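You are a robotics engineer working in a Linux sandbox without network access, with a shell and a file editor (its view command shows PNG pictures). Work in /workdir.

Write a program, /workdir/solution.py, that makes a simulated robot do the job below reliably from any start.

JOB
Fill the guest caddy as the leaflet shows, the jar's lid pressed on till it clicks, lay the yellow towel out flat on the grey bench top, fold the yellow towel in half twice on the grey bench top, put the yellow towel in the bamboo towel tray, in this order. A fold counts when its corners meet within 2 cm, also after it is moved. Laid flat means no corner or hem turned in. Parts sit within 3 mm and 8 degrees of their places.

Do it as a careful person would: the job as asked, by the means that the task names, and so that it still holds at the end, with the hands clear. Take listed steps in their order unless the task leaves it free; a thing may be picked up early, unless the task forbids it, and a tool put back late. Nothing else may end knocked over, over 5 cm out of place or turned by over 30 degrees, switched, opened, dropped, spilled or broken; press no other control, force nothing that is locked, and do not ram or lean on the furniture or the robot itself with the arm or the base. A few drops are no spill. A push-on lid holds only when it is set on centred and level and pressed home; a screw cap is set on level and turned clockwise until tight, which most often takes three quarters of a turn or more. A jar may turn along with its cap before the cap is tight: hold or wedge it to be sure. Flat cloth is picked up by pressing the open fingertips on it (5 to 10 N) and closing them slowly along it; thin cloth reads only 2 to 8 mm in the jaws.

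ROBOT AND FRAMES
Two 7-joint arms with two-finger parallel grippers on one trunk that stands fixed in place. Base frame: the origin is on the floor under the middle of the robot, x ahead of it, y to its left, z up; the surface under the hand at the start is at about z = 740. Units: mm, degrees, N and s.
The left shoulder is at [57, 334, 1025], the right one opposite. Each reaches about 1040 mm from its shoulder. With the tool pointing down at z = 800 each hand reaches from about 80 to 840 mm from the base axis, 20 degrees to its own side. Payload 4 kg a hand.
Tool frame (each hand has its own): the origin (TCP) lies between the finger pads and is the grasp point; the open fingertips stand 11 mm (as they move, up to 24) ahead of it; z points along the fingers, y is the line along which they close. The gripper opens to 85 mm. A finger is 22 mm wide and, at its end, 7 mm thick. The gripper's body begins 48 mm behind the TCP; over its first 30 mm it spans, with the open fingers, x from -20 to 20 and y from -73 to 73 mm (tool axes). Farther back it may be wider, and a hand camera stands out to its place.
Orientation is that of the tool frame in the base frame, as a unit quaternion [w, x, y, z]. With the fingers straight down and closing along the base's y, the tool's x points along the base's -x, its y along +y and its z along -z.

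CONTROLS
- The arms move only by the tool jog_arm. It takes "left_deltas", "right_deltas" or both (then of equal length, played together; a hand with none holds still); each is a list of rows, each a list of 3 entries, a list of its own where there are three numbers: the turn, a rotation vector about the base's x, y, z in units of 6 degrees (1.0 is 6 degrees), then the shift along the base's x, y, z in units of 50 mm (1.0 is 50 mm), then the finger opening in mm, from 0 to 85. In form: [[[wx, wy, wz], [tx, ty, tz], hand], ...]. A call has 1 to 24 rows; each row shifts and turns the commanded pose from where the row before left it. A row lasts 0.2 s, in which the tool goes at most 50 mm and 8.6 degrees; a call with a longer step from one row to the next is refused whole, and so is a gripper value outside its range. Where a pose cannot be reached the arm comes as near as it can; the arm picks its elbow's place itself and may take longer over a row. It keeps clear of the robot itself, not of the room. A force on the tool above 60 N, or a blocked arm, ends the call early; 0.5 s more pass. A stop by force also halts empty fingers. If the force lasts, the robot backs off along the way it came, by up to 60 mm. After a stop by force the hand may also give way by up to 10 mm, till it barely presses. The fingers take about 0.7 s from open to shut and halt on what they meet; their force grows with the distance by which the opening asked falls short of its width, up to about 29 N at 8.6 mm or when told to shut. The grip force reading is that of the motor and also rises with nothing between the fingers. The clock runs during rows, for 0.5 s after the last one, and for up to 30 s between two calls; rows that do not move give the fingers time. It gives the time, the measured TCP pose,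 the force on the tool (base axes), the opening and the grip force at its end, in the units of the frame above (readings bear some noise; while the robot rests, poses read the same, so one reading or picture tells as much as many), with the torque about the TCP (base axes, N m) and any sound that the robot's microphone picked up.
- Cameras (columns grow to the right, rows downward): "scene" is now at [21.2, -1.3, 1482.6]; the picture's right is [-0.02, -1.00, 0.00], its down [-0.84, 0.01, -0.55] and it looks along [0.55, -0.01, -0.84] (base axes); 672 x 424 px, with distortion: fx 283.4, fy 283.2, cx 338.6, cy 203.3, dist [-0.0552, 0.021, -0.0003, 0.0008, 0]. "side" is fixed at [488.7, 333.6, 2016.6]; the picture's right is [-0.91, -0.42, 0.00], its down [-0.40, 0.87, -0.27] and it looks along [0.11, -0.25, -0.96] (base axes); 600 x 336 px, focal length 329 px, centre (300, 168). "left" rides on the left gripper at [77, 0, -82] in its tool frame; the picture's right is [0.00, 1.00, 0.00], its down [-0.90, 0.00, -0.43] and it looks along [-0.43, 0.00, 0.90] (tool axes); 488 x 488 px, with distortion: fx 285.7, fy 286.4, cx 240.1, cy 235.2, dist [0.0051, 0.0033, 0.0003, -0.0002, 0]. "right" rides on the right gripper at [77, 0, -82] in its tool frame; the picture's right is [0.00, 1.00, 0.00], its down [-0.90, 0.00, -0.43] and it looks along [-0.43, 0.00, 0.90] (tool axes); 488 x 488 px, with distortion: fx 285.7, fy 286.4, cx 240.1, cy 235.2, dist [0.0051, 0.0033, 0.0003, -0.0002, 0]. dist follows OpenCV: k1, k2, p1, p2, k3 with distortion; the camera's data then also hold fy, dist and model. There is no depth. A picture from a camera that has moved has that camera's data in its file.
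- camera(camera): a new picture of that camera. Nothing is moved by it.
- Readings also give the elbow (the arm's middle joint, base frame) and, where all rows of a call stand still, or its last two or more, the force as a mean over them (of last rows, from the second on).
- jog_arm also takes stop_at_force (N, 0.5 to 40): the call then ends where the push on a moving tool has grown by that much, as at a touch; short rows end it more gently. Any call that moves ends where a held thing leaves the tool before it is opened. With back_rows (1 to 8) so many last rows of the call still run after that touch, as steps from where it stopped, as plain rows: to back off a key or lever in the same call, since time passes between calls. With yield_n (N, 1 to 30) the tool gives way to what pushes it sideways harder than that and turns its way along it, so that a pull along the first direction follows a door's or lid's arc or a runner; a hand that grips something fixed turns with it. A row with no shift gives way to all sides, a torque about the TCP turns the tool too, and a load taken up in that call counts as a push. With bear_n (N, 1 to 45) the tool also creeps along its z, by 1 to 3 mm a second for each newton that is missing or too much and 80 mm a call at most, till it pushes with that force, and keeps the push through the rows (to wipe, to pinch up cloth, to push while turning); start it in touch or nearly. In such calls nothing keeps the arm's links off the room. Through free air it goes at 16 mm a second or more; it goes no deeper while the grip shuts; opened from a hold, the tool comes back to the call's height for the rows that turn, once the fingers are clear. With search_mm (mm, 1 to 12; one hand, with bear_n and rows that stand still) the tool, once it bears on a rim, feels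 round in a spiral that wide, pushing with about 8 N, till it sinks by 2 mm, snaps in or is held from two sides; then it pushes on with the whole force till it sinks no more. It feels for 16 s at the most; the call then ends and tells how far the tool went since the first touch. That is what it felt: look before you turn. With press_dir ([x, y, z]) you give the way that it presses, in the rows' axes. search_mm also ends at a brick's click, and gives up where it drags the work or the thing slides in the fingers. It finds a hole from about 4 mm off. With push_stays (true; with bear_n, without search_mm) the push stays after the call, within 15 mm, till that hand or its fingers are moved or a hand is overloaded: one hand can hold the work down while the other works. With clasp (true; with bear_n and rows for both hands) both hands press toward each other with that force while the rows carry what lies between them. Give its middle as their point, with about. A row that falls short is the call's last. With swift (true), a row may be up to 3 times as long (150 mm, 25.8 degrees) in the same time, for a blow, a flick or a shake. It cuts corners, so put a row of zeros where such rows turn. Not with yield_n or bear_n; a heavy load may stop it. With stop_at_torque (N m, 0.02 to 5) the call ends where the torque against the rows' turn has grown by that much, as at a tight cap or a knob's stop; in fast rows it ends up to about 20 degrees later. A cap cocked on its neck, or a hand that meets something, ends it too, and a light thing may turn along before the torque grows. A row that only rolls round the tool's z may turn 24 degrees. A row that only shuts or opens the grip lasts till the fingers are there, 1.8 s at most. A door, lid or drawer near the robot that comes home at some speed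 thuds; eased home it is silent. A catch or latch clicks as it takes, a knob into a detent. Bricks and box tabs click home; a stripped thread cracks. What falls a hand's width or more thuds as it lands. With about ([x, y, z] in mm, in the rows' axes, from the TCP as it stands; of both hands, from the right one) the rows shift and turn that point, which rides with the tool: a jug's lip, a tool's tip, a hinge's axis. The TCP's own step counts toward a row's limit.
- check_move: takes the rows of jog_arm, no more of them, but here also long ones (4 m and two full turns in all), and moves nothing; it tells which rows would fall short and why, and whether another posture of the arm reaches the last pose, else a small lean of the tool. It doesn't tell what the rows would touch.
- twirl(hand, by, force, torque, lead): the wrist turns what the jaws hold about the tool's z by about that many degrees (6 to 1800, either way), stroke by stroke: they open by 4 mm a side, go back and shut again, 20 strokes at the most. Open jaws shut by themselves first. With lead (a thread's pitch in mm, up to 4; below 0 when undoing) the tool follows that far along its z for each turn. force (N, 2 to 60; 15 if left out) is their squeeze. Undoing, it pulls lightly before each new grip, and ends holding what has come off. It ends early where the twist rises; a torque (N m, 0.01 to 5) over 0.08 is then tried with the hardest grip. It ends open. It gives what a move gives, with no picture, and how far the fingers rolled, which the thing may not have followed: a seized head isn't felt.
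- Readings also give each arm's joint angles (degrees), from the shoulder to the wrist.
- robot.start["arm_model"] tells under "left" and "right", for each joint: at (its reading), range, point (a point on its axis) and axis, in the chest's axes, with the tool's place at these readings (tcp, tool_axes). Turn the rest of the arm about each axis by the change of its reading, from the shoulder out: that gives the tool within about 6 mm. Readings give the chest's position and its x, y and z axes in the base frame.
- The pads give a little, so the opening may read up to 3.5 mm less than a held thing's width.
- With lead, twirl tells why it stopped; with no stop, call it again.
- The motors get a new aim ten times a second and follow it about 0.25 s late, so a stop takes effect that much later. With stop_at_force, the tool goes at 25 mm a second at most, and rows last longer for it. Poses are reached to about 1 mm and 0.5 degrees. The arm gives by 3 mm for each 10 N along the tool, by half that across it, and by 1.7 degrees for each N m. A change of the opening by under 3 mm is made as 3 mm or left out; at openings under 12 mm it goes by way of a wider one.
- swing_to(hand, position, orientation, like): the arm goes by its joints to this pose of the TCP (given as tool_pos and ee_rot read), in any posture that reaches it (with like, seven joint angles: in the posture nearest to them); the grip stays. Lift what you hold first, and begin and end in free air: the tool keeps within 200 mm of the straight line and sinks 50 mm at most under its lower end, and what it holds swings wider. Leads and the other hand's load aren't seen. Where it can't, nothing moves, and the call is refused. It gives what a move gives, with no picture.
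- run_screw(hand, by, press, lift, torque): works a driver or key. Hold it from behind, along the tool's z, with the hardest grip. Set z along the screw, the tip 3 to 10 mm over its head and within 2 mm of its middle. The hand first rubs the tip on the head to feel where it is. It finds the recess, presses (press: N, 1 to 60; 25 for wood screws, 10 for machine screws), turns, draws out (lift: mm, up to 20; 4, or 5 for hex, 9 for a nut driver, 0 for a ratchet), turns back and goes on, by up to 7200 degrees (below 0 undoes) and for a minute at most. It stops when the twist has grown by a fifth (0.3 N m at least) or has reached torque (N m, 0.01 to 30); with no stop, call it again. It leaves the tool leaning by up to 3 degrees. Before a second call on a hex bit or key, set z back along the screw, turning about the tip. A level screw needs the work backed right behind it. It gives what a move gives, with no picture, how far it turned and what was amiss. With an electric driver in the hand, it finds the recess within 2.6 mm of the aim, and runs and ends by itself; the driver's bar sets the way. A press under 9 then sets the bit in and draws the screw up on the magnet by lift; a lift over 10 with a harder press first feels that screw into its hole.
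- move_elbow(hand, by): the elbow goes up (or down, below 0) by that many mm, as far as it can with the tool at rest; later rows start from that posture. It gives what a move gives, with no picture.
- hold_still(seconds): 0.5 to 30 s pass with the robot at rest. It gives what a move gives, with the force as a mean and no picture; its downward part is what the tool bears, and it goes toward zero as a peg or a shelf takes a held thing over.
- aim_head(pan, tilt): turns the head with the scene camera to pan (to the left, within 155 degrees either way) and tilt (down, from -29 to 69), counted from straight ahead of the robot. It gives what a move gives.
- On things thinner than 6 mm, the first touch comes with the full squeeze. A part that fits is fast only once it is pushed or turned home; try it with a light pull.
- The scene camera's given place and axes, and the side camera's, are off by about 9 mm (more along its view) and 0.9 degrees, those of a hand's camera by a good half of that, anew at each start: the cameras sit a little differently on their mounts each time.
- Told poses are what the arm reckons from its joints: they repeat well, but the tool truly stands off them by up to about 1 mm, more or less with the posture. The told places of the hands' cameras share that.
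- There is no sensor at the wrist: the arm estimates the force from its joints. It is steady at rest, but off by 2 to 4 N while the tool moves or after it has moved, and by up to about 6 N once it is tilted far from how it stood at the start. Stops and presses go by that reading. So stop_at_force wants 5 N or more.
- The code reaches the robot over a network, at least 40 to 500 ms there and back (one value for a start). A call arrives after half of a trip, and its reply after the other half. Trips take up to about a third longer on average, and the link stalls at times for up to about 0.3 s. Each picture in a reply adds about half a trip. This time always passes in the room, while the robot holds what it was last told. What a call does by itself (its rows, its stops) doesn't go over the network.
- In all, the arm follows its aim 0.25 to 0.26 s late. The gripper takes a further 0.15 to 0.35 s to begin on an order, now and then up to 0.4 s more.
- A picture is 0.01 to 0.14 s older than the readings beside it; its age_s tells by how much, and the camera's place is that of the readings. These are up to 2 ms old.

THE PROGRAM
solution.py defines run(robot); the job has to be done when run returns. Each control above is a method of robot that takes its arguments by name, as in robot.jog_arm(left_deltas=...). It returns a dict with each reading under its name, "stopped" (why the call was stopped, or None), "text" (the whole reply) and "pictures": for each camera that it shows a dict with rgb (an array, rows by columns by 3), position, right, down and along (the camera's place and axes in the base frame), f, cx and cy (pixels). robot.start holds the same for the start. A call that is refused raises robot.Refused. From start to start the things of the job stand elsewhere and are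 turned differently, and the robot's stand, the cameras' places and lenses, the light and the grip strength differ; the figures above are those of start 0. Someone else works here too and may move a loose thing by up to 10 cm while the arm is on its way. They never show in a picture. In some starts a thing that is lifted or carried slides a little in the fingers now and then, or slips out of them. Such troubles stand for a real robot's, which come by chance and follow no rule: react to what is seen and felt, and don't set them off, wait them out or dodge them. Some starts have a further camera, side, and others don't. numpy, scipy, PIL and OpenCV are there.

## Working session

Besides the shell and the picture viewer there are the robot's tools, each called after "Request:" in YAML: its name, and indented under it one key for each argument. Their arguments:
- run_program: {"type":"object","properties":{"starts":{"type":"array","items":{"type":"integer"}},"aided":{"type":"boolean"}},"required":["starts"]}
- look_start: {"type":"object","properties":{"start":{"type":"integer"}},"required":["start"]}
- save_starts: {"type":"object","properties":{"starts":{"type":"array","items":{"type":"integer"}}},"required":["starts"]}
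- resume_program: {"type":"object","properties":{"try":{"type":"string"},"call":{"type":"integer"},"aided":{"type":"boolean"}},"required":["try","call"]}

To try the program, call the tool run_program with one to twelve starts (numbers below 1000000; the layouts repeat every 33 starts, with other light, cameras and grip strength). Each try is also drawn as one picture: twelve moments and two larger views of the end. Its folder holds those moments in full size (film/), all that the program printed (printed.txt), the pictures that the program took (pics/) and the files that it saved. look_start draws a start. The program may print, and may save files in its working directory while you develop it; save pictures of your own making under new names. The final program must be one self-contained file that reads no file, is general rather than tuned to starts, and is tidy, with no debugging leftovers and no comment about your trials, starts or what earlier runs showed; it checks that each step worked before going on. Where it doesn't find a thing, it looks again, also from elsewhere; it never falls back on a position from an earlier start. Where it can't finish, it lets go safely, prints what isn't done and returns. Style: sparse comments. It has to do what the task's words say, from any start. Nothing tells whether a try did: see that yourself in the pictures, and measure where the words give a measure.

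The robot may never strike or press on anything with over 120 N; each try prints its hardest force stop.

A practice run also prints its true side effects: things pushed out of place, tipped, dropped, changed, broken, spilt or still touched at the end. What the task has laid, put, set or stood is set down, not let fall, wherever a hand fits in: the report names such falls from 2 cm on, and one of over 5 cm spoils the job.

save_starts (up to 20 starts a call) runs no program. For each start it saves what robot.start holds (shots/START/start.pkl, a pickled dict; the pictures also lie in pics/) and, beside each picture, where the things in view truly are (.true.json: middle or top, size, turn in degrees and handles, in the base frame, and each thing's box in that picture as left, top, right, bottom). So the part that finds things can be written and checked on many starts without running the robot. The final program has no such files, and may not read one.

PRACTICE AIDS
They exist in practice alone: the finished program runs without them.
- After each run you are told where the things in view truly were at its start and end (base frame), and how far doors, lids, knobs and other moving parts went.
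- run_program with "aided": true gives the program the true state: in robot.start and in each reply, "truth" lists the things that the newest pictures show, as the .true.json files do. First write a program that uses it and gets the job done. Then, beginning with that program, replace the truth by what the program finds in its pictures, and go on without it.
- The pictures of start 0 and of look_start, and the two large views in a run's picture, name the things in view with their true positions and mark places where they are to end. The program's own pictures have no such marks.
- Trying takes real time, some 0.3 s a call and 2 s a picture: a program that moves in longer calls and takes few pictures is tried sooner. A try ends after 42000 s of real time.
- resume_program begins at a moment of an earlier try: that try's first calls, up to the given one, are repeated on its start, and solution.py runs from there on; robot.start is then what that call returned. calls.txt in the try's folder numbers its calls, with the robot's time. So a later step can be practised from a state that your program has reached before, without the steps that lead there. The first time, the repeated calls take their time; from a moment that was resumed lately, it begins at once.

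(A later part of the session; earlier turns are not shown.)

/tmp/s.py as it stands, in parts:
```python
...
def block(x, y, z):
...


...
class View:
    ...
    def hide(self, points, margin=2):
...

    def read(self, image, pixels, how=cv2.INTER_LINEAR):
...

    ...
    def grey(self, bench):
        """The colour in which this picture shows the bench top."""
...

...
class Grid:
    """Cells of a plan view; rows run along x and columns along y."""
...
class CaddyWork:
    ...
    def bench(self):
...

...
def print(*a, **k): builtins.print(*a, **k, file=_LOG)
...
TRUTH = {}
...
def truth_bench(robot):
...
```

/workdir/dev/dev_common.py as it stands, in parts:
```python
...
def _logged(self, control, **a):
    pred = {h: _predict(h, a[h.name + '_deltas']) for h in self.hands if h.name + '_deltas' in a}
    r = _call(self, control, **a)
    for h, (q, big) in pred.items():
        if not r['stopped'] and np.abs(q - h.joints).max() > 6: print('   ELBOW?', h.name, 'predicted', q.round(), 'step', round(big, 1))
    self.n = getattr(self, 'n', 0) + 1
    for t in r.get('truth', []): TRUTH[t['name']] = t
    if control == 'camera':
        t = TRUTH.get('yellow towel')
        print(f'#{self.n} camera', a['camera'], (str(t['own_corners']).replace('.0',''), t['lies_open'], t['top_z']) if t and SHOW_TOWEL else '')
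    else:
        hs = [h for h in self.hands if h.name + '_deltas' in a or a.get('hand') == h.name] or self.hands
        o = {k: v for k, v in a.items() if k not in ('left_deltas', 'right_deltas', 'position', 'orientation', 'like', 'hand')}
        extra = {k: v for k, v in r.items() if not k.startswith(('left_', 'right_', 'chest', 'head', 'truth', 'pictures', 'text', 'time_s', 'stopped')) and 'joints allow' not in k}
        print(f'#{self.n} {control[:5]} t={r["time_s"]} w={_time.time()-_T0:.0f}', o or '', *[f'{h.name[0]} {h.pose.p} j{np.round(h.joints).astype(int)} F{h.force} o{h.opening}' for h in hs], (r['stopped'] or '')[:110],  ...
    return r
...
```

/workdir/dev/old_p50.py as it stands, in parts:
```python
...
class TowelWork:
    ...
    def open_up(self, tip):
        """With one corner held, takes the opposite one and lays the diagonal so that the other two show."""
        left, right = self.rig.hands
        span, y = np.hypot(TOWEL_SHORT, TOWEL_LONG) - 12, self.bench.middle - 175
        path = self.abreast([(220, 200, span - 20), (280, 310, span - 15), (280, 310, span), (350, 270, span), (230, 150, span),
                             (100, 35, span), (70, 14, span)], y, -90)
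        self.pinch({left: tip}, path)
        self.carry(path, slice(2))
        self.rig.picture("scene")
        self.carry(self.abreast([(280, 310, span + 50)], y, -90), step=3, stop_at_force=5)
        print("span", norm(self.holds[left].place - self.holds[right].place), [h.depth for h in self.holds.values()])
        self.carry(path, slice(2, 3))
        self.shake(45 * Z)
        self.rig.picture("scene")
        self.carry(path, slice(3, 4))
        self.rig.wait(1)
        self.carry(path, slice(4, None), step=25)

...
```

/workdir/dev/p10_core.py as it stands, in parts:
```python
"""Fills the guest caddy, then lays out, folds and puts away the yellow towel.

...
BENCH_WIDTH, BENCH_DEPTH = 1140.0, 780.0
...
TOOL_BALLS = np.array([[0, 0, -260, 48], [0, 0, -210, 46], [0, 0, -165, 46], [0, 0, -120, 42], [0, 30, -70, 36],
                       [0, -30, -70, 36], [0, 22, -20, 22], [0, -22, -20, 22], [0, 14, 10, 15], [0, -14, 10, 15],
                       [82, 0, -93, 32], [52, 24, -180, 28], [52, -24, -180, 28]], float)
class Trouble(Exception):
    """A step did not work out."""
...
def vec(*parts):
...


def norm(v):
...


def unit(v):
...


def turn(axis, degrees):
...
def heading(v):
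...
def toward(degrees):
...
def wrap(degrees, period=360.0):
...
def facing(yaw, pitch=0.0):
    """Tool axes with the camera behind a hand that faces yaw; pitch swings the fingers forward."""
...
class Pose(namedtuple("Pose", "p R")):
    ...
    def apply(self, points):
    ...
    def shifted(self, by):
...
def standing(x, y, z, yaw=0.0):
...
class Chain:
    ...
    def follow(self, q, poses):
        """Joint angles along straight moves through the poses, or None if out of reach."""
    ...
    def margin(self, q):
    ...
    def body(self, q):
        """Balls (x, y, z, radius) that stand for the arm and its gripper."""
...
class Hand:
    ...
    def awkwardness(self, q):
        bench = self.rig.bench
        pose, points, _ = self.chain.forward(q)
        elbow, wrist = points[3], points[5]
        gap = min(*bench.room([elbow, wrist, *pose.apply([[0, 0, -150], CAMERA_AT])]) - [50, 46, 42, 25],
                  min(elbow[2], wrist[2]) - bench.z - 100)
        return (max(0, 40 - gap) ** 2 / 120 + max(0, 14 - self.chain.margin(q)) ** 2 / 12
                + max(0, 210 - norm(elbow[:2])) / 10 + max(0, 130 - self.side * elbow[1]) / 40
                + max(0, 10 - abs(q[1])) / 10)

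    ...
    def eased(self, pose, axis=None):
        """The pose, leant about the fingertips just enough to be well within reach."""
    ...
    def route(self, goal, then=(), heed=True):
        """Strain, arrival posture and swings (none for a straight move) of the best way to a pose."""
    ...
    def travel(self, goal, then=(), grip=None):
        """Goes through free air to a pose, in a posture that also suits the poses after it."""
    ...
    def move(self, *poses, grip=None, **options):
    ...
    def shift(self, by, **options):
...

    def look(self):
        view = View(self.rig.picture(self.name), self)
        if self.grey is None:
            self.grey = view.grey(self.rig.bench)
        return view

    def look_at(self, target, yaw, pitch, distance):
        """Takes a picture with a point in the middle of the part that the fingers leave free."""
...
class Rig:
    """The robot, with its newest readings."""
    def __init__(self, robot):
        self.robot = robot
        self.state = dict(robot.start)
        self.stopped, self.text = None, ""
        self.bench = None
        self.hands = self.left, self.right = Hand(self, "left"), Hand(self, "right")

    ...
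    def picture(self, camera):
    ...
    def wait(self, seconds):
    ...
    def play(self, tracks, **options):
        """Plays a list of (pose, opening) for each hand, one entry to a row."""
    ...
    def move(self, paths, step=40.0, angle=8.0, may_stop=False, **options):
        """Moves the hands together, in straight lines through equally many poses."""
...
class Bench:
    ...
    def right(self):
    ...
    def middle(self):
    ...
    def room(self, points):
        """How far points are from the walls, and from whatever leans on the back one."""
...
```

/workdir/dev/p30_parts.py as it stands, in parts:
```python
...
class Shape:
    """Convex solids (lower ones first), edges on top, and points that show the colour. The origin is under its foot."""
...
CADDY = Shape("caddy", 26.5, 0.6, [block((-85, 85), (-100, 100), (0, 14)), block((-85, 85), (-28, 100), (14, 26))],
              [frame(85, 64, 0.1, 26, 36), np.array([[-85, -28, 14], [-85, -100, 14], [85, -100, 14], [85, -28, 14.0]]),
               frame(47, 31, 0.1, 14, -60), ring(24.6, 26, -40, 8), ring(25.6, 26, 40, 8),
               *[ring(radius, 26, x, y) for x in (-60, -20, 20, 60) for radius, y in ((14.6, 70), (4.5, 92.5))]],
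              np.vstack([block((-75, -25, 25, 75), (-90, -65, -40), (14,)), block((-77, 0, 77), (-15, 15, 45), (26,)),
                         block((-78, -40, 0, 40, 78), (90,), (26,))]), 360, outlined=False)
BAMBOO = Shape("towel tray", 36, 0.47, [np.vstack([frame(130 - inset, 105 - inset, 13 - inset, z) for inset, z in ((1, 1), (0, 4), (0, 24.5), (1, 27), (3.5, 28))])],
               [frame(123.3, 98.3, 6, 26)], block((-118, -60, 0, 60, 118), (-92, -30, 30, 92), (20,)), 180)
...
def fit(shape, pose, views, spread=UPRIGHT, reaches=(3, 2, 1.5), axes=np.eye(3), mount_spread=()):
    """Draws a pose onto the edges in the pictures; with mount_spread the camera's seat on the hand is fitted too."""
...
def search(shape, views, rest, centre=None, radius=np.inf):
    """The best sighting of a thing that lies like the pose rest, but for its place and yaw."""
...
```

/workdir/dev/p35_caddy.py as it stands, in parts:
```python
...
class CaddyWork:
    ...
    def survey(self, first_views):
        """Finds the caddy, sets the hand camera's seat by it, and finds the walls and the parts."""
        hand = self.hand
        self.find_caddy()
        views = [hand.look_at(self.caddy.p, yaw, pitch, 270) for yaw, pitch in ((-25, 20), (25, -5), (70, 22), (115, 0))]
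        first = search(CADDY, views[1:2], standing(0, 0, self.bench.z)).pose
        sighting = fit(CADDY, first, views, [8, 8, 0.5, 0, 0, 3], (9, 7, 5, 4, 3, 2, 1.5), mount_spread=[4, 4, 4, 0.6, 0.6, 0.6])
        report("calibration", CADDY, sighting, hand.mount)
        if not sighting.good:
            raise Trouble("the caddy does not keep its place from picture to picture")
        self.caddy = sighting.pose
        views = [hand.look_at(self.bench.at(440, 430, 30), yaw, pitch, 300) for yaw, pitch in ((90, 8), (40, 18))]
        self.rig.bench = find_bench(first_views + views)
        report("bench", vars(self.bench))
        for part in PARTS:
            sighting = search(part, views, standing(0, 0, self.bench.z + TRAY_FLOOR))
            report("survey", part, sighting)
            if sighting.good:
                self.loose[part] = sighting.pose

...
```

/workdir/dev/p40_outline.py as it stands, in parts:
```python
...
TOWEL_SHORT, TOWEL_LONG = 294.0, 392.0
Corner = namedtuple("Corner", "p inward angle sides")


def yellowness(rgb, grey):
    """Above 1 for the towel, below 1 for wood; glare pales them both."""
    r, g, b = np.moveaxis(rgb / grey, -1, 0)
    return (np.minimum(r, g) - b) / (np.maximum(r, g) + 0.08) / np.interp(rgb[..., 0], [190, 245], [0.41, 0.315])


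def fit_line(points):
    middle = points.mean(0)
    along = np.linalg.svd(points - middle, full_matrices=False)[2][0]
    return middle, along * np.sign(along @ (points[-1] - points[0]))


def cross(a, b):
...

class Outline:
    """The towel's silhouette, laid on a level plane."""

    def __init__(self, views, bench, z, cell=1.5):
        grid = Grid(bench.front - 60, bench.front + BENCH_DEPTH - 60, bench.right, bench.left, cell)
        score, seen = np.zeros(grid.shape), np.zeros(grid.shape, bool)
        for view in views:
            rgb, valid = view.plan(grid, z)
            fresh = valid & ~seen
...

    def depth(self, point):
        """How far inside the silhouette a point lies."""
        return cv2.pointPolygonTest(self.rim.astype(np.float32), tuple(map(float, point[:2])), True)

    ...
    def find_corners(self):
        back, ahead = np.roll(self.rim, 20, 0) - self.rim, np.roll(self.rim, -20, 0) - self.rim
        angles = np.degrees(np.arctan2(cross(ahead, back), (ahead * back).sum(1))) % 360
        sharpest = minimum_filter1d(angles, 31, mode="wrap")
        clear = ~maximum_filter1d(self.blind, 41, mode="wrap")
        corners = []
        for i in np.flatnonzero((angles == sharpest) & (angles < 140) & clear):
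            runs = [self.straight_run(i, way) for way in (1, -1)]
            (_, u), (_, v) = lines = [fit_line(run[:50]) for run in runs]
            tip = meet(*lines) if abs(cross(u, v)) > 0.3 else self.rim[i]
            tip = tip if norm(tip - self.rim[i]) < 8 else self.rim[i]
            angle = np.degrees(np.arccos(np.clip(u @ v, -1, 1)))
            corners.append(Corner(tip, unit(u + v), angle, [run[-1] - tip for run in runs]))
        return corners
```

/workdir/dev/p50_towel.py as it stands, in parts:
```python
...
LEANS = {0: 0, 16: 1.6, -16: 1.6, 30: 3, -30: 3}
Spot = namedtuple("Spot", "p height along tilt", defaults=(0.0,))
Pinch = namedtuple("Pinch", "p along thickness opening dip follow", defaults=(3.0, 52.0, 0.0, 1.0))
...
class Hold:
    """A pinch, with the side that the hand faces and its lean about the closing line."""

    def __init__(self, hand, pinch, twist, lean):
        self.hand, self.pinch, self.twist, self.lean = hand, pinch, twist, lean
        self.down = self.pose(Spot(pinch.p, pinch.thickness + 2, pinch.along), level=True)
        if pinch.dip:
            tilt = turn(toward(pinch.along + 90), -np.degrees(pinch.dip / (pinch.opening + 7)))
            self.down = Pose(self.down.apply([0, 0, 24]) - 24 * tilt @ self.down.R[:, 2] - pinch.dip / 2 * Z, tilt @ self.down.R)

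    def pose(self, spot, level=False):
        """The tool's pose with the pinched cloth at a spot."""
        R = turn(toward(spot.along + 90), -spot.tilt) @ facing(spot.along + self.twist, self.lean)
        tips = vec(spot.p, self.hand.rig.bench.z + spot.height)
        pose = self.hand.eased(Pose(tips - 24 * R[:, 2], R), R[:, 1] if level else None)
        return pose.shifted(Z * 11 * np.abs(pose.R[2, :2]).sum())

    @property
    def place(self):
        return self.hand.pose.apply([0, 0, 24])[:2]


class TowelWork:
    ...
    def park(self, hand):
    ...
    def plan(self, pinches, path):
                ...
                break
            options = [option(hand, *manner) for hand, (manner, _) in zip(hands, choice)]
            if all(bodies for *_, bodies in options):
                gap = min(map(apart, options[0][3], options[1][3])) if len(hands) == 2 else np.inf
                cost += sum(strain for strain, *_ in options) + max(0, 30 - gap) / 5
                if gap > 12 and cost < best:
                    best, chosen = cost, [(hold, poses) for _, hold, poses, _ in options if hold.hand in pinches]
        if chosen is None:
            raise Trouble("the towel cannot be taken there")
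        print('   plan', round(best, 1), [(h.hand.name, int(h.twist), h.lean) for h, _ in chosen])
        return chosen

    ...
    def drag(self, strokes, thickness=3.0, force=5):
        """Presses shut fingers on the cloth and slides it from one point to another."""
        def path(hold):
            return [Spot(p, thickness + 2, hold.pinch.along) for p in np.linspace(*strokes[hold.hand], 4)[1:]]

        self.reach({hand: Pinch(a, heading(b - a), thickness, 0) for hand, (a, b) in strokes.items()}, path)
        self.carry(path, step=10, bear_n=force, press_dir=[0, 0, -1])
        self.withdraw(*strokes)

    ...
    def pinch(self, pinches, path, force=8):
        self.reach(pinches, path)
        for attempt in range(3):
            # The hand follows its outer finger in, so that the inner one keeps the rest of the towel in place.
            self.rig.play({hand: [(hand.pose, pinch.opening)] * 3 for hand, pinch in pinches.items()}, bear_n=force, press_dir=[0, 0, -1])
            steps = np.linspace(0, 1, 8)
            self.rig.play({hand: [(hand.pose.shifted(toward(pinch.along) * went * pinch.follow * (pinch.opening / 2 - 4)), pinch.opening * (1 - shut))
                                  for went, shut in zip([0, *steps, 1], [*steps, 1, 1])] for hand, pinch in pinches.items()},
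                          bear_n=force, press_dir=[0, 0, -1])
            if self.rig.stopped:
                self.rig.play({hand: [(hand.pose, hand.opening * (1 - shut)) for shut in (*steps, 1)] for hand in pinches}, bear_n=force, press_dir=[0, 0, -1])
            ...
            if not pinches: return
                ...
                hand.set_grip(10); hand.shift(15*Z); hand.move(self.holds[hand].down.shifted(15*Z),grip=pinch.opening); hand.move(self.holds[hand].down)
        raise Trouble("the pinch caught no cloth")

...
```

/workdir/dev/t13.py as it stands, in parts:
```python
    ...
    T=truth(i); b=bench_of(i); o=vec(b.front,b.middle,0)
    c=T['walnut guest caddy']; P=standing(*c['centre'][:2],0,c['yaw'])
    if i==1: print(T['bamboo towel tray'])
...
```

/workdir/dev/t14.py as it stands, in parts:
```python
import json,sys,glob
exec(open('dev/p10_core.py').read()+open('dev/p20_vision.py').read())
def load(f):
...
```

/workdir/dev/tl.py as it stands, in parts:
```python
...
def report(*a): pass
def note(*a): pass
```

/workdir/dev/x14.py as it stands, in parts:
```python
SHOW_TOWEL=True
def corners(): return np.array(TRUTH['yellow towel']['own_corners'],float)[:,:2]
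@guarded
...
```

View /workdir/v/a.png

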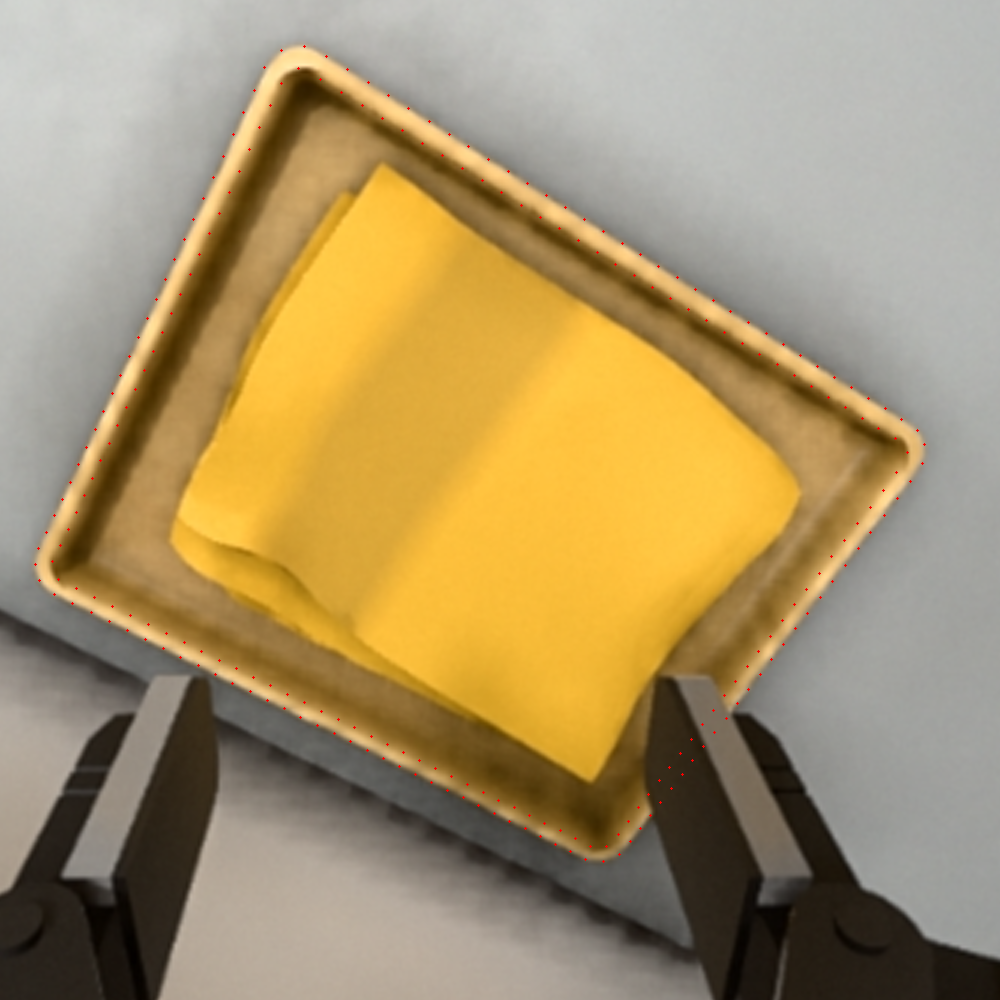

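```bash
cd /workdir/dev; cp p50_towel.py old2_p50.py; python3 - <<'E'
s=open('p40_outline.py').read()
a=s.index('class Outline:'); b=s.index('    def depth(')
s=s[:a]+'''def see_towel(views, bench, z, cell=1.5):
    """The outline of the largest yellow patch, laid on a level plane."""
    grid = Grid(bench.front - 60, bench.front + BENCH_DEPTH - 60, bench.right, bench.left, cell)
    score, seen = np.zeros(grid.shape), np.zeros(grid.shape, bool)
    for view in views:
        rgb, valid = view.plan(grid, z)
        fresh = valid & ~seen
        score[fresh] = yellowness(rgb[fresh], view.grey(bench))
        seen |= valid
    core = cv2.morphologyEx((score > 1).astype(np.uint8), cv2.MORPH_OPEN, np.ones((3, 3)))
    count, labels = cv2.connectedComponents(cv2.dilate(core, np.ones((5, 5))) & (score > 0.6))
    weight = np.bincount(labels[core > 0], minlength=count)
    if weight.max() * cell ** 2 < 2500:
        return None
    mask = (labels == weight.argmax()).astype(np.uint8)
    cells = max(cv2.findContours(mask, cv2.RETR_EXTERNAL, cv2.CHAIN_APPROX_NONE)[0], key=len)[:, 0, ::-1]
    blind = cv2.dilate((~seen).astype(np.uint8), np.ones((7, 7)), borderValue=1)[tuple(cells.T)] > 0
    return Outline(gaussian_filter1d(grid.place(cells), 1.2, axis=0, mode="wrap"), blind)


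class Outline:
    """The towel's silhouette as an anticlockwise rim with a point at each millimetre; blind marks where sight ends."""

    def __init__(self, rim, blind):
        run = np.cumsum(np.linalg.norm(rim - np.roll(rim, 1, 0), axis=1))
        marks = np.arange(run[0], run[-1])
        self.rim = np.c_[np.interp(marks, run, rim[:, 0]), np.interp(marks, run, rim[:, 1])]
        self.blind = np.interp(marks, run, blind) > 0
        if cross(self.rim, np.roll(self.rim, -1, 0)).sum() < 0:
            self.rim, self.blind = self.rim[::-1], self.blind[::-1]
        self.area = cross(self.rim, np.roll(self.rim, -1, 0)).sum() / 2
        self.middle = self.rim.mean(0)
        self.corners = self.find_corners()

'''+s[b:]
s=s.replace('''Corner = namedtuple("Corner", "p inward angle sides")
''','''Corner = namedtuple("Corner", "p inward angle sides")


class Quad(namedtuple("Quad", "points corners gap")):
    """Far left, near left, near right and far right; corners has None where the outline has no square one."""

    @property
    def sides(self):
        """Lengths of the left, near, right and far side."""
        return np.linalg.norm(np.roll(self.points, -1, 0) - self.points, axis=1)

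    @property
    def yaw(self):
        return heading(self.points[0] - self.points[1] + self.points[3] - self.points[2])
''')
s=s.replace("Corner(tip, unit(u + v), angle,","Corner(tip, heading(u + v), angle,")
s+='''
    def quad(self):
        box = cv2.boxPoints(cv2.minAreaRect(self.rim.astype(np.float32)))
        yaw = wrap(heading(box[1] - box[0]), 90)
        points, corners = [], []
        for outward in yaw + np.array([45, 135, 225, 315]):
            tip = self.rim[(self.rim @ toward(outward)[:2]).argmax()]
            corner = next((c for c in self.corners if norm(c.p - tip) < 10 and abs(c.angle - 90) < 20), None)
            points.append(corner.p if corner else tip)
            corners.append(corner)
        polygon = np.float32(points)
        gap = max(abs(cv2.pointPolygonTest(polygon, tuple(p), True)) for p in self.rim[::4].tolist())
        return Quad(np.array(points), corners, np.inf if self.blind.any() else gap)

    def short_hems(self):
        """Pairs of square corners with a short hem between them, which runs anticlockwise."""
        square = [c for c in self.corners if abs(c.angle - 90) < 18]
        return [(a, b) for a, b in itertools.permutations(square, 2) if -30 < norm(b.p - a.p) - TOWEL_SHORT < 12
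                and abs(wrap(heading(b.p - a.p) - a.inward + 45)) < 15 and abs(wrap(heading(a.p - b.p) - b.inward - 45)) < 15]
'''
open('p40_outline.py','w').write(s)

s=open('p10_core.py').read()
s=s.replace('''        return (max(0, 40 - gap) ** 2 / 120 +''','''        balls = pose.apply(TOOL_BALLS[:, :3])
        near = min([(shape.distance(at, balls) - TOOL_BALLS[:, 3]).min() for shape, at in self.rig.obstacles], default=np.inf)
        return (max(0, 40 - gap) ** 2 / 120 + max(0, 18 - near) ** 2 / 25 +''').replace('''/ 25 + max(0, 14 - self.chain.margin(q)) ** 2 / 12
                + max(0, 210 - norm(elbow[:2])) / 10 + max(0, 130 - self.side * elbow[1]) / 40
                + max(0, 10 - abs(q[1])) / 10)''','''/ 25
                + max(0, 14 - self.chain.margin(q)) ** 2 / 12 + max(0, 10 - abs(q[1])) / 10
                + max(0, 210 - norm(elbow[:2])) / 10 + max(0, 130 - self.side * elbow[1]) / 40)''')
s=s.replace("        self.bench = None\n","        self.bench, self.obstacles = None, []\n")
s=s.replace('''    def look(self):''','''    def park(self):
        self.travel(self.eased(Pose(self.rig.bench.at(170, self.side * 360, 280), facing(self.side * 80))))

    def look(self):''')
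open('p10_core.py','w').write(s)

s=open('p30_parts.py').read()
s=s.replace('''BAMBOO = Shape(''','''FULL_CADDY = Shape("filled caddy", 0, 0, [block((-85, 85), (-100, 100), (0, 38)), block((-75, 75), (-18, 86), (38, 88))], [], None, 360)
BAMBOO = Shape(''')
open('p30_parts.py','w').write(s)
E
cat > p50_cloth.py <<'E'


# ---------------------------------------------------------------- handling cloth

LEANS = {0: 0, 16: 1.6, -16: 1.6, 30: 3, -30: 3}
HOVER = 130.0
PRESS = {"press_dir": [0, 0, -1]}
Spot = namedtuple("Spot", "p height along")


def flat(degrees):
    return toward(degrees)[:2]


class Pinch(namedtuple("Pinch", "p along thickness opening dip follow bias", defaults=(3.0, 52.0, 0.0, True, 0.0))):
    """Fingers that close on the line along, which points into the cloth; the outer one may dip to the bench beside it."""

    @classmethod
    def on_hem(cls, corner, side):
        """A single layer only gathers along a hem; side is -1 for the one clockwise of the corner's middle line."""
        pinch = cls(None, None, bias=side * corner.angle / 2)
        spot = pinch.spot(corner.p, 0, corner.inward)
        return pinch._replace(p=spot.p, along=spot.along)

    def spot(self, corner, height, inward):
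        """Where the fingertips are when the pinched corner is at a place."""
        along = inward + self.bias
        return Spot(corner + 31 * flat(along) + 11 * flat(along - 90 * np.sign(self.bias)), height, along)

    @property
    def sweep(self):
        """The hand follows its outer finger, so that the inner one keeps the rest of the towel in place."""
        return toward(self.along) * self.follow * (self.opening / 2 - 4)


class Hold:
    """A pinch, with the side that the hand faces and its lean about the closing line."""

    def __init__(self, hand, pinch, twist, lean):
        self.hand, self.pinch, self.twist, self.lean = hand, pinch, twist, lean
        down = self.pose(Spot(pinch.p, pinch.thickness + 2, pinch.along), level=pinch.opening > 0)
        R = turn(toward(pinch.along + 90), -np.degrees(pinch.dip / (pinch.opening + 7))) @ down.R
        self.down = Pose(down.apply([0, 0, 24]) - 24 * R[:, 2] - pinch.dip / 2 * Z, R)

    def pose(self, spot, level=False):
        """The tool's pose with the fingertips at a spot."""
        R = facing(spot.along + self.twist, self.lean)
        tips = vec(spot.p, self.hand.rig.bench.z + spot.height)
        pose = self.hand.eased(Pose(tips - 24 * R[:, 2], R), R[:, 1] if level else None)
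        return pose.shifted(Z * 11 * np.abs(pose.R[2, :2]).sum())

    @property
    def place(self):
        return self.hand.pose.apply([0, 0, 24])[:2]

    @property
    def along(self):
        return self.hand.pose.R[:, 1] * -np.sign(self.twist)


class Fingers:
    """Pinches, carries and drags cloth. A path is a function that gives the spots for a hold."""

    def __init__(self, rig):
        self.rig, self.holds = rig, {}

    def plan(self, pinches, path):
        """The cost of the best holds for the pinches, and those holds with their poses."""
        @functools.cache
        def option(hand, twist, lean):
            if hand in pinches:
                hold = Hold(hand, pinches[hand], twist, lean)
                poses = [hand.eased(hold.down.shifted(HOVER * Z)), hold.down, *map(hold.pose, path(hold))]
                strain, q, _ = hand.route(poses[0], poses[1:], heed=len(pinches) == 1)
            else:
                hold, q = self.holds[hand], hand.joints
                poses = [hand.pose, hand.pose, *map(hold.pose, path(hold))]
                track = hand.chain.follow(q, poses)
                strain = min(hand.strain(track), 9) if track else np.inf
            return strain, hold, poses, strain < 10 and [hand.chain.body(q) for q in hand.chain.stations(q, poses)]

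        hands = [hand for hand in self.rig.hands[::-1] if hand in pinches or hand in self.holds]
        manners = [((twist, lean), cost) for twist in (90, -90) for lean, cost in LEANS.items()]
        choices = itertools.product(*[manners if hand in pinches else [((0, 0), 0)] for hand in hands])
        best, chosen = np.inf, None
        for choice in sorted(choices, key=lambda choice: sum(cost for _, cost in choice)):
            cost = sum(cost for _, cost in choice)
            if cost >= best:
                break
            options = [option(hand, *manner) for hand, (manner, _) in zip(hands, choice)]
            if all(bodies for *_, bodies in options):
                gap = min(map(apart, options[0][3], options[1][3])) if len(hands) == 2 else np.inf
                cost += sum(strain for strain, *_ in options) + max(0, 30 - gap) / 5
                if gap > 12 and cost < best:
                    best, chosen = cost, [(hold, poses) for _, hold, poses, _ in options if hold.hand in pinches]
        return best, chosen

    def reach(self, path, *choices):
        """Sets the fingers down for the first choice of pinches that comes easily, else for the best one."""
        best, chosen = np.inf, None
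        for rank, pinches in enumerate(choices):
            if best > 4 + 3 * rank:
                cost, holds = self.plan(pinches, path)
                if cost + 3 * rank < best:
                    best, chosen = cost + 3 * rank, holds
        if chosen is None:
            raise Trouble("the towel cannot be taken there")
        report("plan", round(best, 1), [(h.hand.name, h.twist, h.lean, round(h.pinch.bias), h.pinch.p) for h, _ in chosen])
        for hold, poses in chosen:
            other = self.rig.other(hold.hand)
            if other not in self.holds and hold.hand.route(poses[0], poses[1:])[0] >= 10:
                other.park()
            hold.hand.travel(poses[0], poses[1:], grip=hold.pinch.opening)
            self.holds[hold.hand] = hold
        self.rig.move({hold.hand: [hold.down.shifted(30 * Z), hold.down] for hold, _ in chosen}, step=25)
        return [hold for hold, _ in chosen]

    def pinch(self, path, *choices, force=10):
        holds = self.reach(path, *choices)
        steps = np.linspace(0, 1, 8)
        for _ in range(2):
            self.rig.play({hold.hand: [(hold.hand.pose, hold.pinch.opening)] * 3 for hold in holds}, bear_n=force, **PRESS)
            self.rig.play({hold.hand: [(hold.hand.pose.shifted(went * hold.pinch.sweep), hold.pinch.opening * (1 - shut))
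                                       for went, shut in zip([0, *steps, 1], [*steps, 1, 1])] for hold in holds},
                          bear_n=force, **PRESS)
            if self.rig.stopped:
                self.rig.play({hold.hand: [(hold.hand.pose, hold.hand.opening * (1 - shut)) for shut in (*steps, 1)]
                               for hold in holds}, bear_n=force, **PRESS)
            report("pinched", [hold.hand.opening for hold in holds])
            holds = [hold for hold in holds if hold.hand.opening < 2.2]
            if not holds:
                return
            for hold in holds:
                hold.hand.shift(15 * Z, grip=10)
                hold.hand.move(hold.down.shifted(15 * Z), grip=hold.pinch.opening)
                hold.hand.move(hold.down)
        raise Trouble("the pinch caught no cloth")

    def carry(self, path, part=slice(None), step=35, **options):
        self.rig.move({hand: [hold.pose(spot) for spot in path(hold)[part]] for hand, hold in self.holds.items()},
                      step=step, **options)

    def shake(self, by):
        self.rig.play({hand: [(hand.pose.shifted(sign * by), 0) for sign in (1, -1, 1, -1, 0)] for hand in self.holds}, swift=True)

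    def release(self, *hands):
        """Undoes the pinch, so that the gathered cloth unrolls outward."""
        holds = [self.holds[hand] for hand in hands]
        self.rig.play({hold.hand: [(hold.hand.pose.shifted(-t * norm(hold.pinch.sweep) * unit(hold.along * [1, 1, 0])),
                                    16 + t * (hold.pinch.opening - 16)) for t in np.linspace(0, 1, 6)] for hold in holds})
        self.withdraw(*hands)

    def withdraw(self, *hands):
        self.rig.move({hand: [hand.pose.shifted(30 * Z), hand.eased(hand.pose.shifted(HOVER * Z))] for hand in hands})
        for hand in hands:
            self.holds.pop(hand, None)

    def drag(self, strokes, thickness=3.0):
        """Presses shut fingers on the cloth and slides it from one point to another."""
        def path(hold):
            return [Spot(p, thickness + 2, 0) for p in np.linspace(*strokes[hold.hand], 4)[1:]]

        self.reach(path, {hand: Pinch(start, 0, thickness, 0) for hand, (start, _) in strokes.items()})
        self.carry(path, step=10, bear_n=5, **PRESS)
        self.withdraw(*strokes)
E
cat > p55_towel.py <<'E'


# ---------------------------------------------------------------- the towel

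NEAR_HEM = 60.0


class TowelWork(Fingers):
    def __init__(self, rig, caddy):
        super().__init__(rig)
        self.bench, self.caddy = rig.bench, caddy
        self.left, self.right = rig.hands
        self.tray = self.lane = self.tip = None
        rig.obstacles = [(FULL_CADDY, caddy)]

    def at(self, x, y):
        """A point so far in from the bench's front edge and to the left of the free lane's middle."""
        return vec(self.bench.front + x, self.lane + y)

    # ---- looking

    def find_tray(self):
        places = [self.bench.at(*place) for place in ((420, -420), (300, -380), (400, -250))]
        for place in ([self.tray.p] if self.tray else []) + places:
            sighting = search(BAMBOO, [self.right.look_at(place, -40, 0, 400)], standing(0, 0, self.bench.z))
            report("tray", BAMBOO, sighting)
            if sighting.good and sighting.seen > 0.8:
                self.tray = standing(*sighting.pose.p, wrap(sighting.pose.yaw, 180))
                return
        raise Trouble("the towel tray was not found")

    def prepare(self):
        """Finds the tray, sets the right camera's seat by it, and picks the lane between tray and caddy."""
        self.left.park()
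        self.find_tray()
        views = [self.right.look_at(self.tray.p, yaw, pitch, distance)
                 for yaw, pitch, distance in ((15, 12, 290), (-50, 0, 440), (-110, 0, 280))]
        sighting = fit(BAMBOO, self.tray, views, [8, 8, 0.3, 0, 0, 3], (9, 7, 5, 4, 3, 2, 1.5), mount_spread=[4, 4, 6, 0.6, 0.6, 0.6])
        report("calibration", BAMBOO, sighting, self.right.mount)
        if not sighting.good:
            self.right.mount = np.zeros(6)
            raise Trouble("the towel tray does not keep its place from picture to picture")
        self.tray = sighting.pose
        low, high = self.tray.apply(BAMBOO.points)[:, 1].max(), self.caddy.apply(CADDY.points)[:, 1].min()
        self.lane = min((low + high) / 2, low + TOWEL_SHORT / 2 + 60)

    def glance(self, hand, centre, yaw, height):
        eye = vec(centre, self.bench.z + height) - 15 * toward(yaw)
        for aside in (0, 25, -25, 50, -50):
            pose = hand.eased(Pose(eye, facing(yaw + aside, -8)))
            if hand.route(pose)[0] < 6:
                break
        hand.travel(pose, grip=85)
        view = hand.look()
        view.hide(self.caddy.apply(FULL_CADDY.solids[1]))
        return view

    def survey(self, hand, centre, yaw, height, thickness=3.0, whole=True):
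        """The towel's outline; more pictures are taken where it is missing or runs out of sight."""
        views, elsewhere = [], [self.at(*place) for place in ((380, 100), (200, -200), (150, 200))]
        while True:
            views.append(self.glance(hand, centre, yaw, height))
            outline = see_towel(views, self.bench, self.bench.z + thickness)
            note(views[-1], outline)
            if outline is None:
                if not elsewhere:
                    raise Trouble("the towel was not found")
                centre, height = elsewhere.pop(0), 400
            elif whole and outline.blind.any() and len(views) < 3:
                centre = (outline.rim[outline.blind].mean(0) * 2 + outline.middle) / 3
            else:
                return outline

    # ---- laying it flat

    def abreast(self, stations, span, inward, y=0.0):
        """A path for two corners side by side; inward is the left one's, and the right one's mirrors it."""
        return lambda hold: [hold.pinch.spot(self.at(x, y + hold.hand.side * (span + more) / 2), height, hold.hand.side * inward)
                             for x, height, more in stations]

    def trail(self, corners):
        """Lifts the towel by one of the corners and lays it down in a line behind the right hand."""
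        end = vec(self.bench.front + 100, self.bench.middle - 470)
        lines = [heading(self.bench.at(x, 0)[:2] - end) for x in range(150, 400, 20)]
        line = max(lines, key=lambda line: min(norm(end + 540 * flat(line) - self.caddy.p[:2]), 190) + line / 90)

        def path(hold):
            return [Spot(hold.pinch.p, 150, hold.pinch.along),
                    *[hold.pinch.spot(end + run * flat(line), height, line) for run, height in ((490, 500), (255, 255), (30, 30), (0, 14))]]

        self.pinch(path, *[{self.right: Pinch.on_hem(corner, side)} for corner in corners
                           for side in ((-1, 1) if norm(corner.sides[0]) > min(60, norm(corner.sides[1])) else (1, -1))])
        self.carry(path, slice(2), step=40)
        self.rig.wait(1)
        self.carry(path, slice(2, None))
        return end + 390 * flat(line)

    def lay_diagonal(self, tip):
        """With one corner held, takes the opposite one and lays the diagonal so that the other two show."""
        span = np.hypot(TOWEL_SHORT, TOWEL_LONG) - 12
        path = self.abreast([(220, 200, -20), (280, 310, -15), (280, 310, 0), (350, 270, 0), (230, 150, 0), (100, 35, 0), (70, 14, 0)],
                            span, -90, -10)
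        self.pinch(path, *[{self.left: Pinch.on_hem(tip, side)} for side in (-1, 1)])
        self.carry(path, slice(2))
        self.carry(self.abreast([(280, 310, 45)], span, -90, -10), step=3, stop_at_force=5)
        report("span", norm(self.holds[self.left].place - self.holds[self.right].place))
        self.carry(path, slice(2, 3))
        self.shake(45 * Z)
        self.carry(path, slice(3, 4))
        self.rig.wait(1)
        self.rig.picture("scene")
        self.carry(path, slice(4, None), step=25)

    def lay_flat(self, pinches, away):
        """Hangs the towel by a short hem and lays it down along the lane."""
        stations = ([(200, 200, -25), (100, 420, -15), (70, 400, -4), (105, 335, -4), (400, 60, -4), (455, 14, -4)] if away else
                    [(250, 220, -25), (430, 410, -15), (455, 395, -4), (425, 335, -4), (130, 60, -4), (75, 14, -4)])
        path = self.abreast(stations, TOWEL_SHORT, -135 if away else -45)
        self.pinch(path, pinches)
        self.carry(path, slice(3))
        self.rig.wait(1)
        self.rig.picture("scene")
        self.carry(path, slice(3, None), step=25)
        self.release(*self.rig.hands)

    def open_up(self, outline, attempt):
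        """From any heap to a towel that lies roughly flat."""
        def promise(corner):
            return norm(corner.p - outline.middle) - 2 * abs(corner.angle - 90) if self.tip is None else -norm(corner.p - self.tip)

        corners = sorted(outline.corners, key=promise, reverse=True)
        if not corners:
            raise Trouble("the towel shows no corner")
        self.tip = None
        tail = self.trail((corners[attempt % min(2, len(corners)):] + corners)[:3])
        held = self.holds[self.right].place
        tip = max(self.survey(self.left, tail, 70, 330, whole=False).corners, key=lambda c: norm(c.p - held), default=None)
        report("tip", tip, tip and norm(tip.p - held))
        if tip is None or norm(tip.p - held) < 400:
            self.tip = tip and tip.p
            raise Trouble("the towel was not held by a corner")
        self.lay_diagonal(tip)
        self.release(self.right)
        held = self.holds[self.left].place
        peaks = [c for c in self.survey(self.right, self.at(220, -20), -60, 400, whole=False).corners
                 if 215 < norm(c.p - held) < 310 and abs(c.angle - 90) < 25 and c.p[0] > held[0] + 100]
        report("peaks", peaks, held)
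        if not peaks:
            raise Trouble("no third corner showed")
        self.lay_flat({self.right: Pinch.on_hem(max(peaks, key=lambda c: c.p[1]), 1)}, away=True)

    def lay_again(self, hems):
        a, b = max(hems, key=lambda hem: min(norm(hem[0].sides[1]), norm(hem[1].sides[0])))
        away = a.p[1] < b.p[1]
        first, second = (self.right, self.left) if away else (self.left, self.right)
        self.lay_flat({first: Pinch.on_hem(a, 1), second: Pinch.on_hem(b, -1)}, away)

    def smooth(self, quad):
        """Drags the near or the far corners to their places, whichever pulls the towel straight."""
        near = quad.points[:, 0].mean() > self.bench.front + NEAR_HEM + TOWEL_LONG / 2 - 10
        x = NEAR_HEM + 22 - 25 if near else NEAR_HEM + TOWEL_LONG - 22 + 15
        corners = quad.corners[1:3] if near else quad.corners[::3]
        self.drag({hand: (corner.p + 31 * flat(corner.inward), self.at(x, hand.side * (TOWEL_SHORT / 2 - 20)))
                   for hand, corner in zip(self.rig.hands, corners)})

    def spread(self):
        """Works on the towel till it lies flat in the lane; gives its corners."""
        smoothed = laid = opened = 0
        for _ in range(12):
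            self.left.park()
            outline = self.survey(self.right, self.at(280, 15), -90, 470)
            quad = outline.quad()
            slack = np.array([TOWEL_LONG, TOWEL_SHORT] * 2) - quad.sides
            astray = quad.points[1:3].mean(0) - self.at(NEAR_HEM + 10, 0)
            report("quad", quad.points.tolist(), [bool(c) for c in quad.corners], quad.gap, slack, astray, quad.yaw)
            whole = all(quad.corners) and quad.gap < 25 and np.abs(slack).max() < 35
            if whole and quad.gap < 7 and slack.max() < 5 and (np.abs(astray) < [35, 20]).all() and abs(quad.yaw) < 4:
                return quad
            try:
                if whole and smoothed < 3:
                    smoothed += 1
                    self.smooth(quad)
                elif outline.short_hems() and laid < 2:
                    smoothed, laid = 0, laid + 1
                    self.lay_again(outline.short_hems())
                else:
                    smoothed, laid, opened = 0, 0, opened + 1
                    self.open_up(outline, (opened - 1) // 2)
            except Trouble as trouble:
                report("Trouble", trouble)
                self.let_go()
        raise Trouble("the towel could not be laid flat")

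    def let_go(self):
        """Lowers whatever is held onto the bench and opens the fingers."""
        for hand, hold in list(self.holds.items()):
            if hand.grip == 0 and hand.opening > 2.2:
                place = np.clip(hold.place, self.at(80, -150), self.at(250, 130)) if hand.pose.p[2] > self.bench.z + 80 else hold.place
                other = self.rig.other(hand)
                if other in self.holds and other.opening > 2.2 and other.grip == 0:
                    place = hold.place
                hand.move(hold.pose(Spot(place, 25, heading(hold.along))), may_stop=True)
        if self.holds:
            self.release(*self.holds)

    # ---- folding

    def fold_over(self, quad):
        """Carries the far corners over onto the near ones and brushes their turned-back tips flat."""
        far_left, near_left, near_right, far_right = quad.corners
        pinches = {self.left: Pinch.on_hem(far_left, -1), self.right: Pinch.on_hem(far_right, 1)}
        along, across = quad.yaw + 180, unit(near_right.p - near_left.p)
        goals = {self.left: near_left.p + 12 * across, self.right: near_right.p - 12 * across}

        def short_of(*stations):
            return lambda hold: [Spot(goals[hold.hand] - short * flat(along), height, along) for short, height in stations]

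        def path(hold):
            run = norm(goals[hold.hand] - hold.pinch.p) - 22 - 63
            arc = [(63 + (1 - t) * run, 22 + lift * (run + 30)) for t, lift in ((0.04, 0.08), (0.38, 0.37), (0.6, 0.37), (0.92, 0.1), (1, 0))]
            return short_of(*arc, (-15, 22))(hold)

        self.pinch(path, pinches)
        self.carry(path, slice(3), step=25)
        self.carry(path, slice(3, 5), step=20)
        self.rig.picture("right"); self.rig.picture("left")
        self.rig.play({hand: [(hand.pose, 30)] for hand in pinches})
        self.carry(short_of((58, 57)))
        for hand in pinches:
            hand.grip = 0
        self.carry(short_of((118, 57), (118, 42), (118, 13.5)), step=20)
        self.carry(short_of((86, 13.5), (64, 31), (48, 33), (24, 21), (-2, 18), (-8, 72)), step=9)
        self.rig.picture("right"); self.rig.picture("left")
        self.withdraw(*pinches)

    def fold_across(self, quad):
        """Lifts the halved towel by its middle and lays it down to the right."""
        far_left, near_left, near_right, far_right = quad.points
        along = quad.yaw - 90
        near = near_left + (near_right - near_left) * 4 / 9
        pinches = [Pinch(near + inset * flat(quad.yaw), along, 6, 64, follow=False) for inset in (17, 168)]

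        def path(hold):
            return [Spot(hold.pinch.p + ahead * flat(along), height, along)
                    for ahead, height in ((-10, 100), (-70, 185), (-70, 160), (-55, 132), (-5, 120), (50, 58), (75, 30))]

        self.pinch(path, dict(zip((self.left, self.right), pinches)), dict(zip((self.right, self.left), pinches)))
        self.carry(path, slice(2), step=30)
        self.rig.wait(1)
        self.rig.picture("right"); self.rig.picture("left")
        self.carry(path, slice(2, 5), step=15)
        self.carry(path, slice(5, None), step=20)
        self.rig.picture("right"); self.rig.picture("left")
        self.release(*self.rig.hands)

    def put_away(self, quad):
        """Pinches the four corners together, lifts the towel and lays it into the tray."""
        corner, yaw = quad.points[1], self.tray.yaw
        goal = self.tray.apply([-100, 76, 0])[:2]
        pinch = Pinch(corner + 29 * flat(quad.yaw - 40), quad.yaw - 40, 6, 64, 5)

        def path(hold):
            return [Spot(origin + 57 * flat(turned - 40) + ahead * flat(turned - 33), height, turned - 40)
                    for origin, turned, stations in ((corner, quad.yaw, ((25, 80), (100, 180), (150, 260))),
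                                                     (goal, yaw, ((175, 260), (185, 205), (110, 135), (5, 50), (0, 36), (8, 20))))
                    for ahead, height in stations]

        self.pinch(path, {self.right: pinch})
        self.rig.picture("right")
        self.carry(path, slice(3), step=20)
        self.rig.wait(1)
        self.rig.picture("scene")
        self.carry(path, slice(3, 5), step=25)
        self.rig.wait(1)
        self.carry(path, slice(5, 7), step=15)
        self.carry(path, slice(7, None), step=8)
        self.rig.picture("right")
        self.release(self.right)
        self.rig.picture("right")
E
mv p50_towel.py old3_p50.py
cat > x15.py <<'E'
SHOW_TOWEL=True
def score(tag):
    t=TRUTH['yellow towel']; d=np.array(t['own_corners'],float)[:,:2]
    print('SCORE',tag,'open',t['lies_open'],'top',t['top_z'],'spread %.0f'%max(norm(a-b) for a in d for b in d),np.array(t['own_corners']).astype(int).tolist())
@guarded
def run(robot):
    rig=Rig(robot); b=rig.bench=truth_bench(robot); L,R=rig.hands
    if b.room(L.pose.p)<120: L.shift(Y*(b.room(L.pose.p)-120))
    c=TRUTH['walnut guest caddy']
    w=TowelWork(rig,standing(*c['centre'][:2],740,c['yaw']+CADDY_YAW)); w.prepare()
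    q=w.spread(); score('flat')
    w.fold_over(q); L.park()
    q=w.survey(R,q.points[1:3].mean(0)+[100,0],-70,330,9).quad(); report('quad1',q.points.tolist(),q.sides,q.gap); score('fold1')
    w.fold_across(q); L.park()
    q=w.survey(R,q.points.mean(0)+[-20,-20],-70,220,12).quad(); report('quad2',q.points.tolist(),q.sides,q.gap); score('fold2')
    w.put_away(q)
    q=w.survey(R,w.tray.p[:2],-60,250,18).quad(); report('quad3',q.points.tolist(),q.sides,q.gap); score('tray')
CADDY_YAW=0
E
grep -h "calibration" ../runs/017_start3[3-7]/log.txt | cut -c1-150; cat fake3.py | head -30; cat mockall.sh
```

```text
  > calibration caddy [597.8 142.9 752.1] yaw -127.9 q 0.90 0.81 0.97 err [ 0.8  0.9 -0.9] tilt 0 | [-2.6  1.9  0.3  0.4  0.1 -0.3]
  > calibration caddy [638.7 139.1 753.2] yaw 7.7 q 0.91 0.83 0.97 err [-0.3  0.1  0.2] tilt 0 | [-0.4  1.9 10.5 -0.1  0.2 -0.3]
  > calibration caddy [605.  138.5 752.6] yaw -0.5 q 0.92 0.82 0.97 err [ 2.   0.5 -0.4] tilt 0 | [ 0.7  4.8  8.7  0.5  0.  -0.5]
  > calibration caddy [502.6 120.7 752.1] yaw -66.1 q 0.92 0.82 0.99 err [-0.4 -0.3 -0.9] tilt 0 | [-1.  -1.5  5.1 -0.  -0.3 -0. ]
  > calibration caddy [568.1 158.3 752.5] yaw 157.6 q 0.93 0.81 0.97 err [-0.9  0.3 -0.5] tilt 0 | [-1.2 -0.7  0.5 -0.5 -0.1  0.1]
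_seq=[[(340,-205,60)],[(170,0,-100)],[(310,-105,188)],[(70,-15,-45),(70,-315,45),(470,-15,-135),(470,-315,135)],[(270,-15,-45),(270,-315,45),(470,-15,-135),(470,-315,135)],[(0,0,0)]]
class Outline:
    def __init__(s,v,b,z):
        s.corners=[Corner(vec(b.front+x,b.middle+y),toward(a)[:2],90,[X,X]) for x,y,a in _seq.pop(0)]; s.area=120000; s.blind=np.zeros(1); s.middle=np.zeros(2)
SHOW_TOWEL=False
#!/bin/bash
# mockall.sh FAKE [starts] : plans of all layouts with the kinematic mock
cd /workdir; cat solution.py dev/$1 > /tmp/s.py; shift
one(){ V=0 N=$1 python3 dev/mock.py $1 /tmp/s.py > /tmp/mock_$1.txt 2>&1; }; export -f one
echo ${@:-$(seq 0 32)} | tr ' ' '\n' | OMP_NUM_THREADS=1 xargs -P2 -I{} bash -c 'one {}'
```

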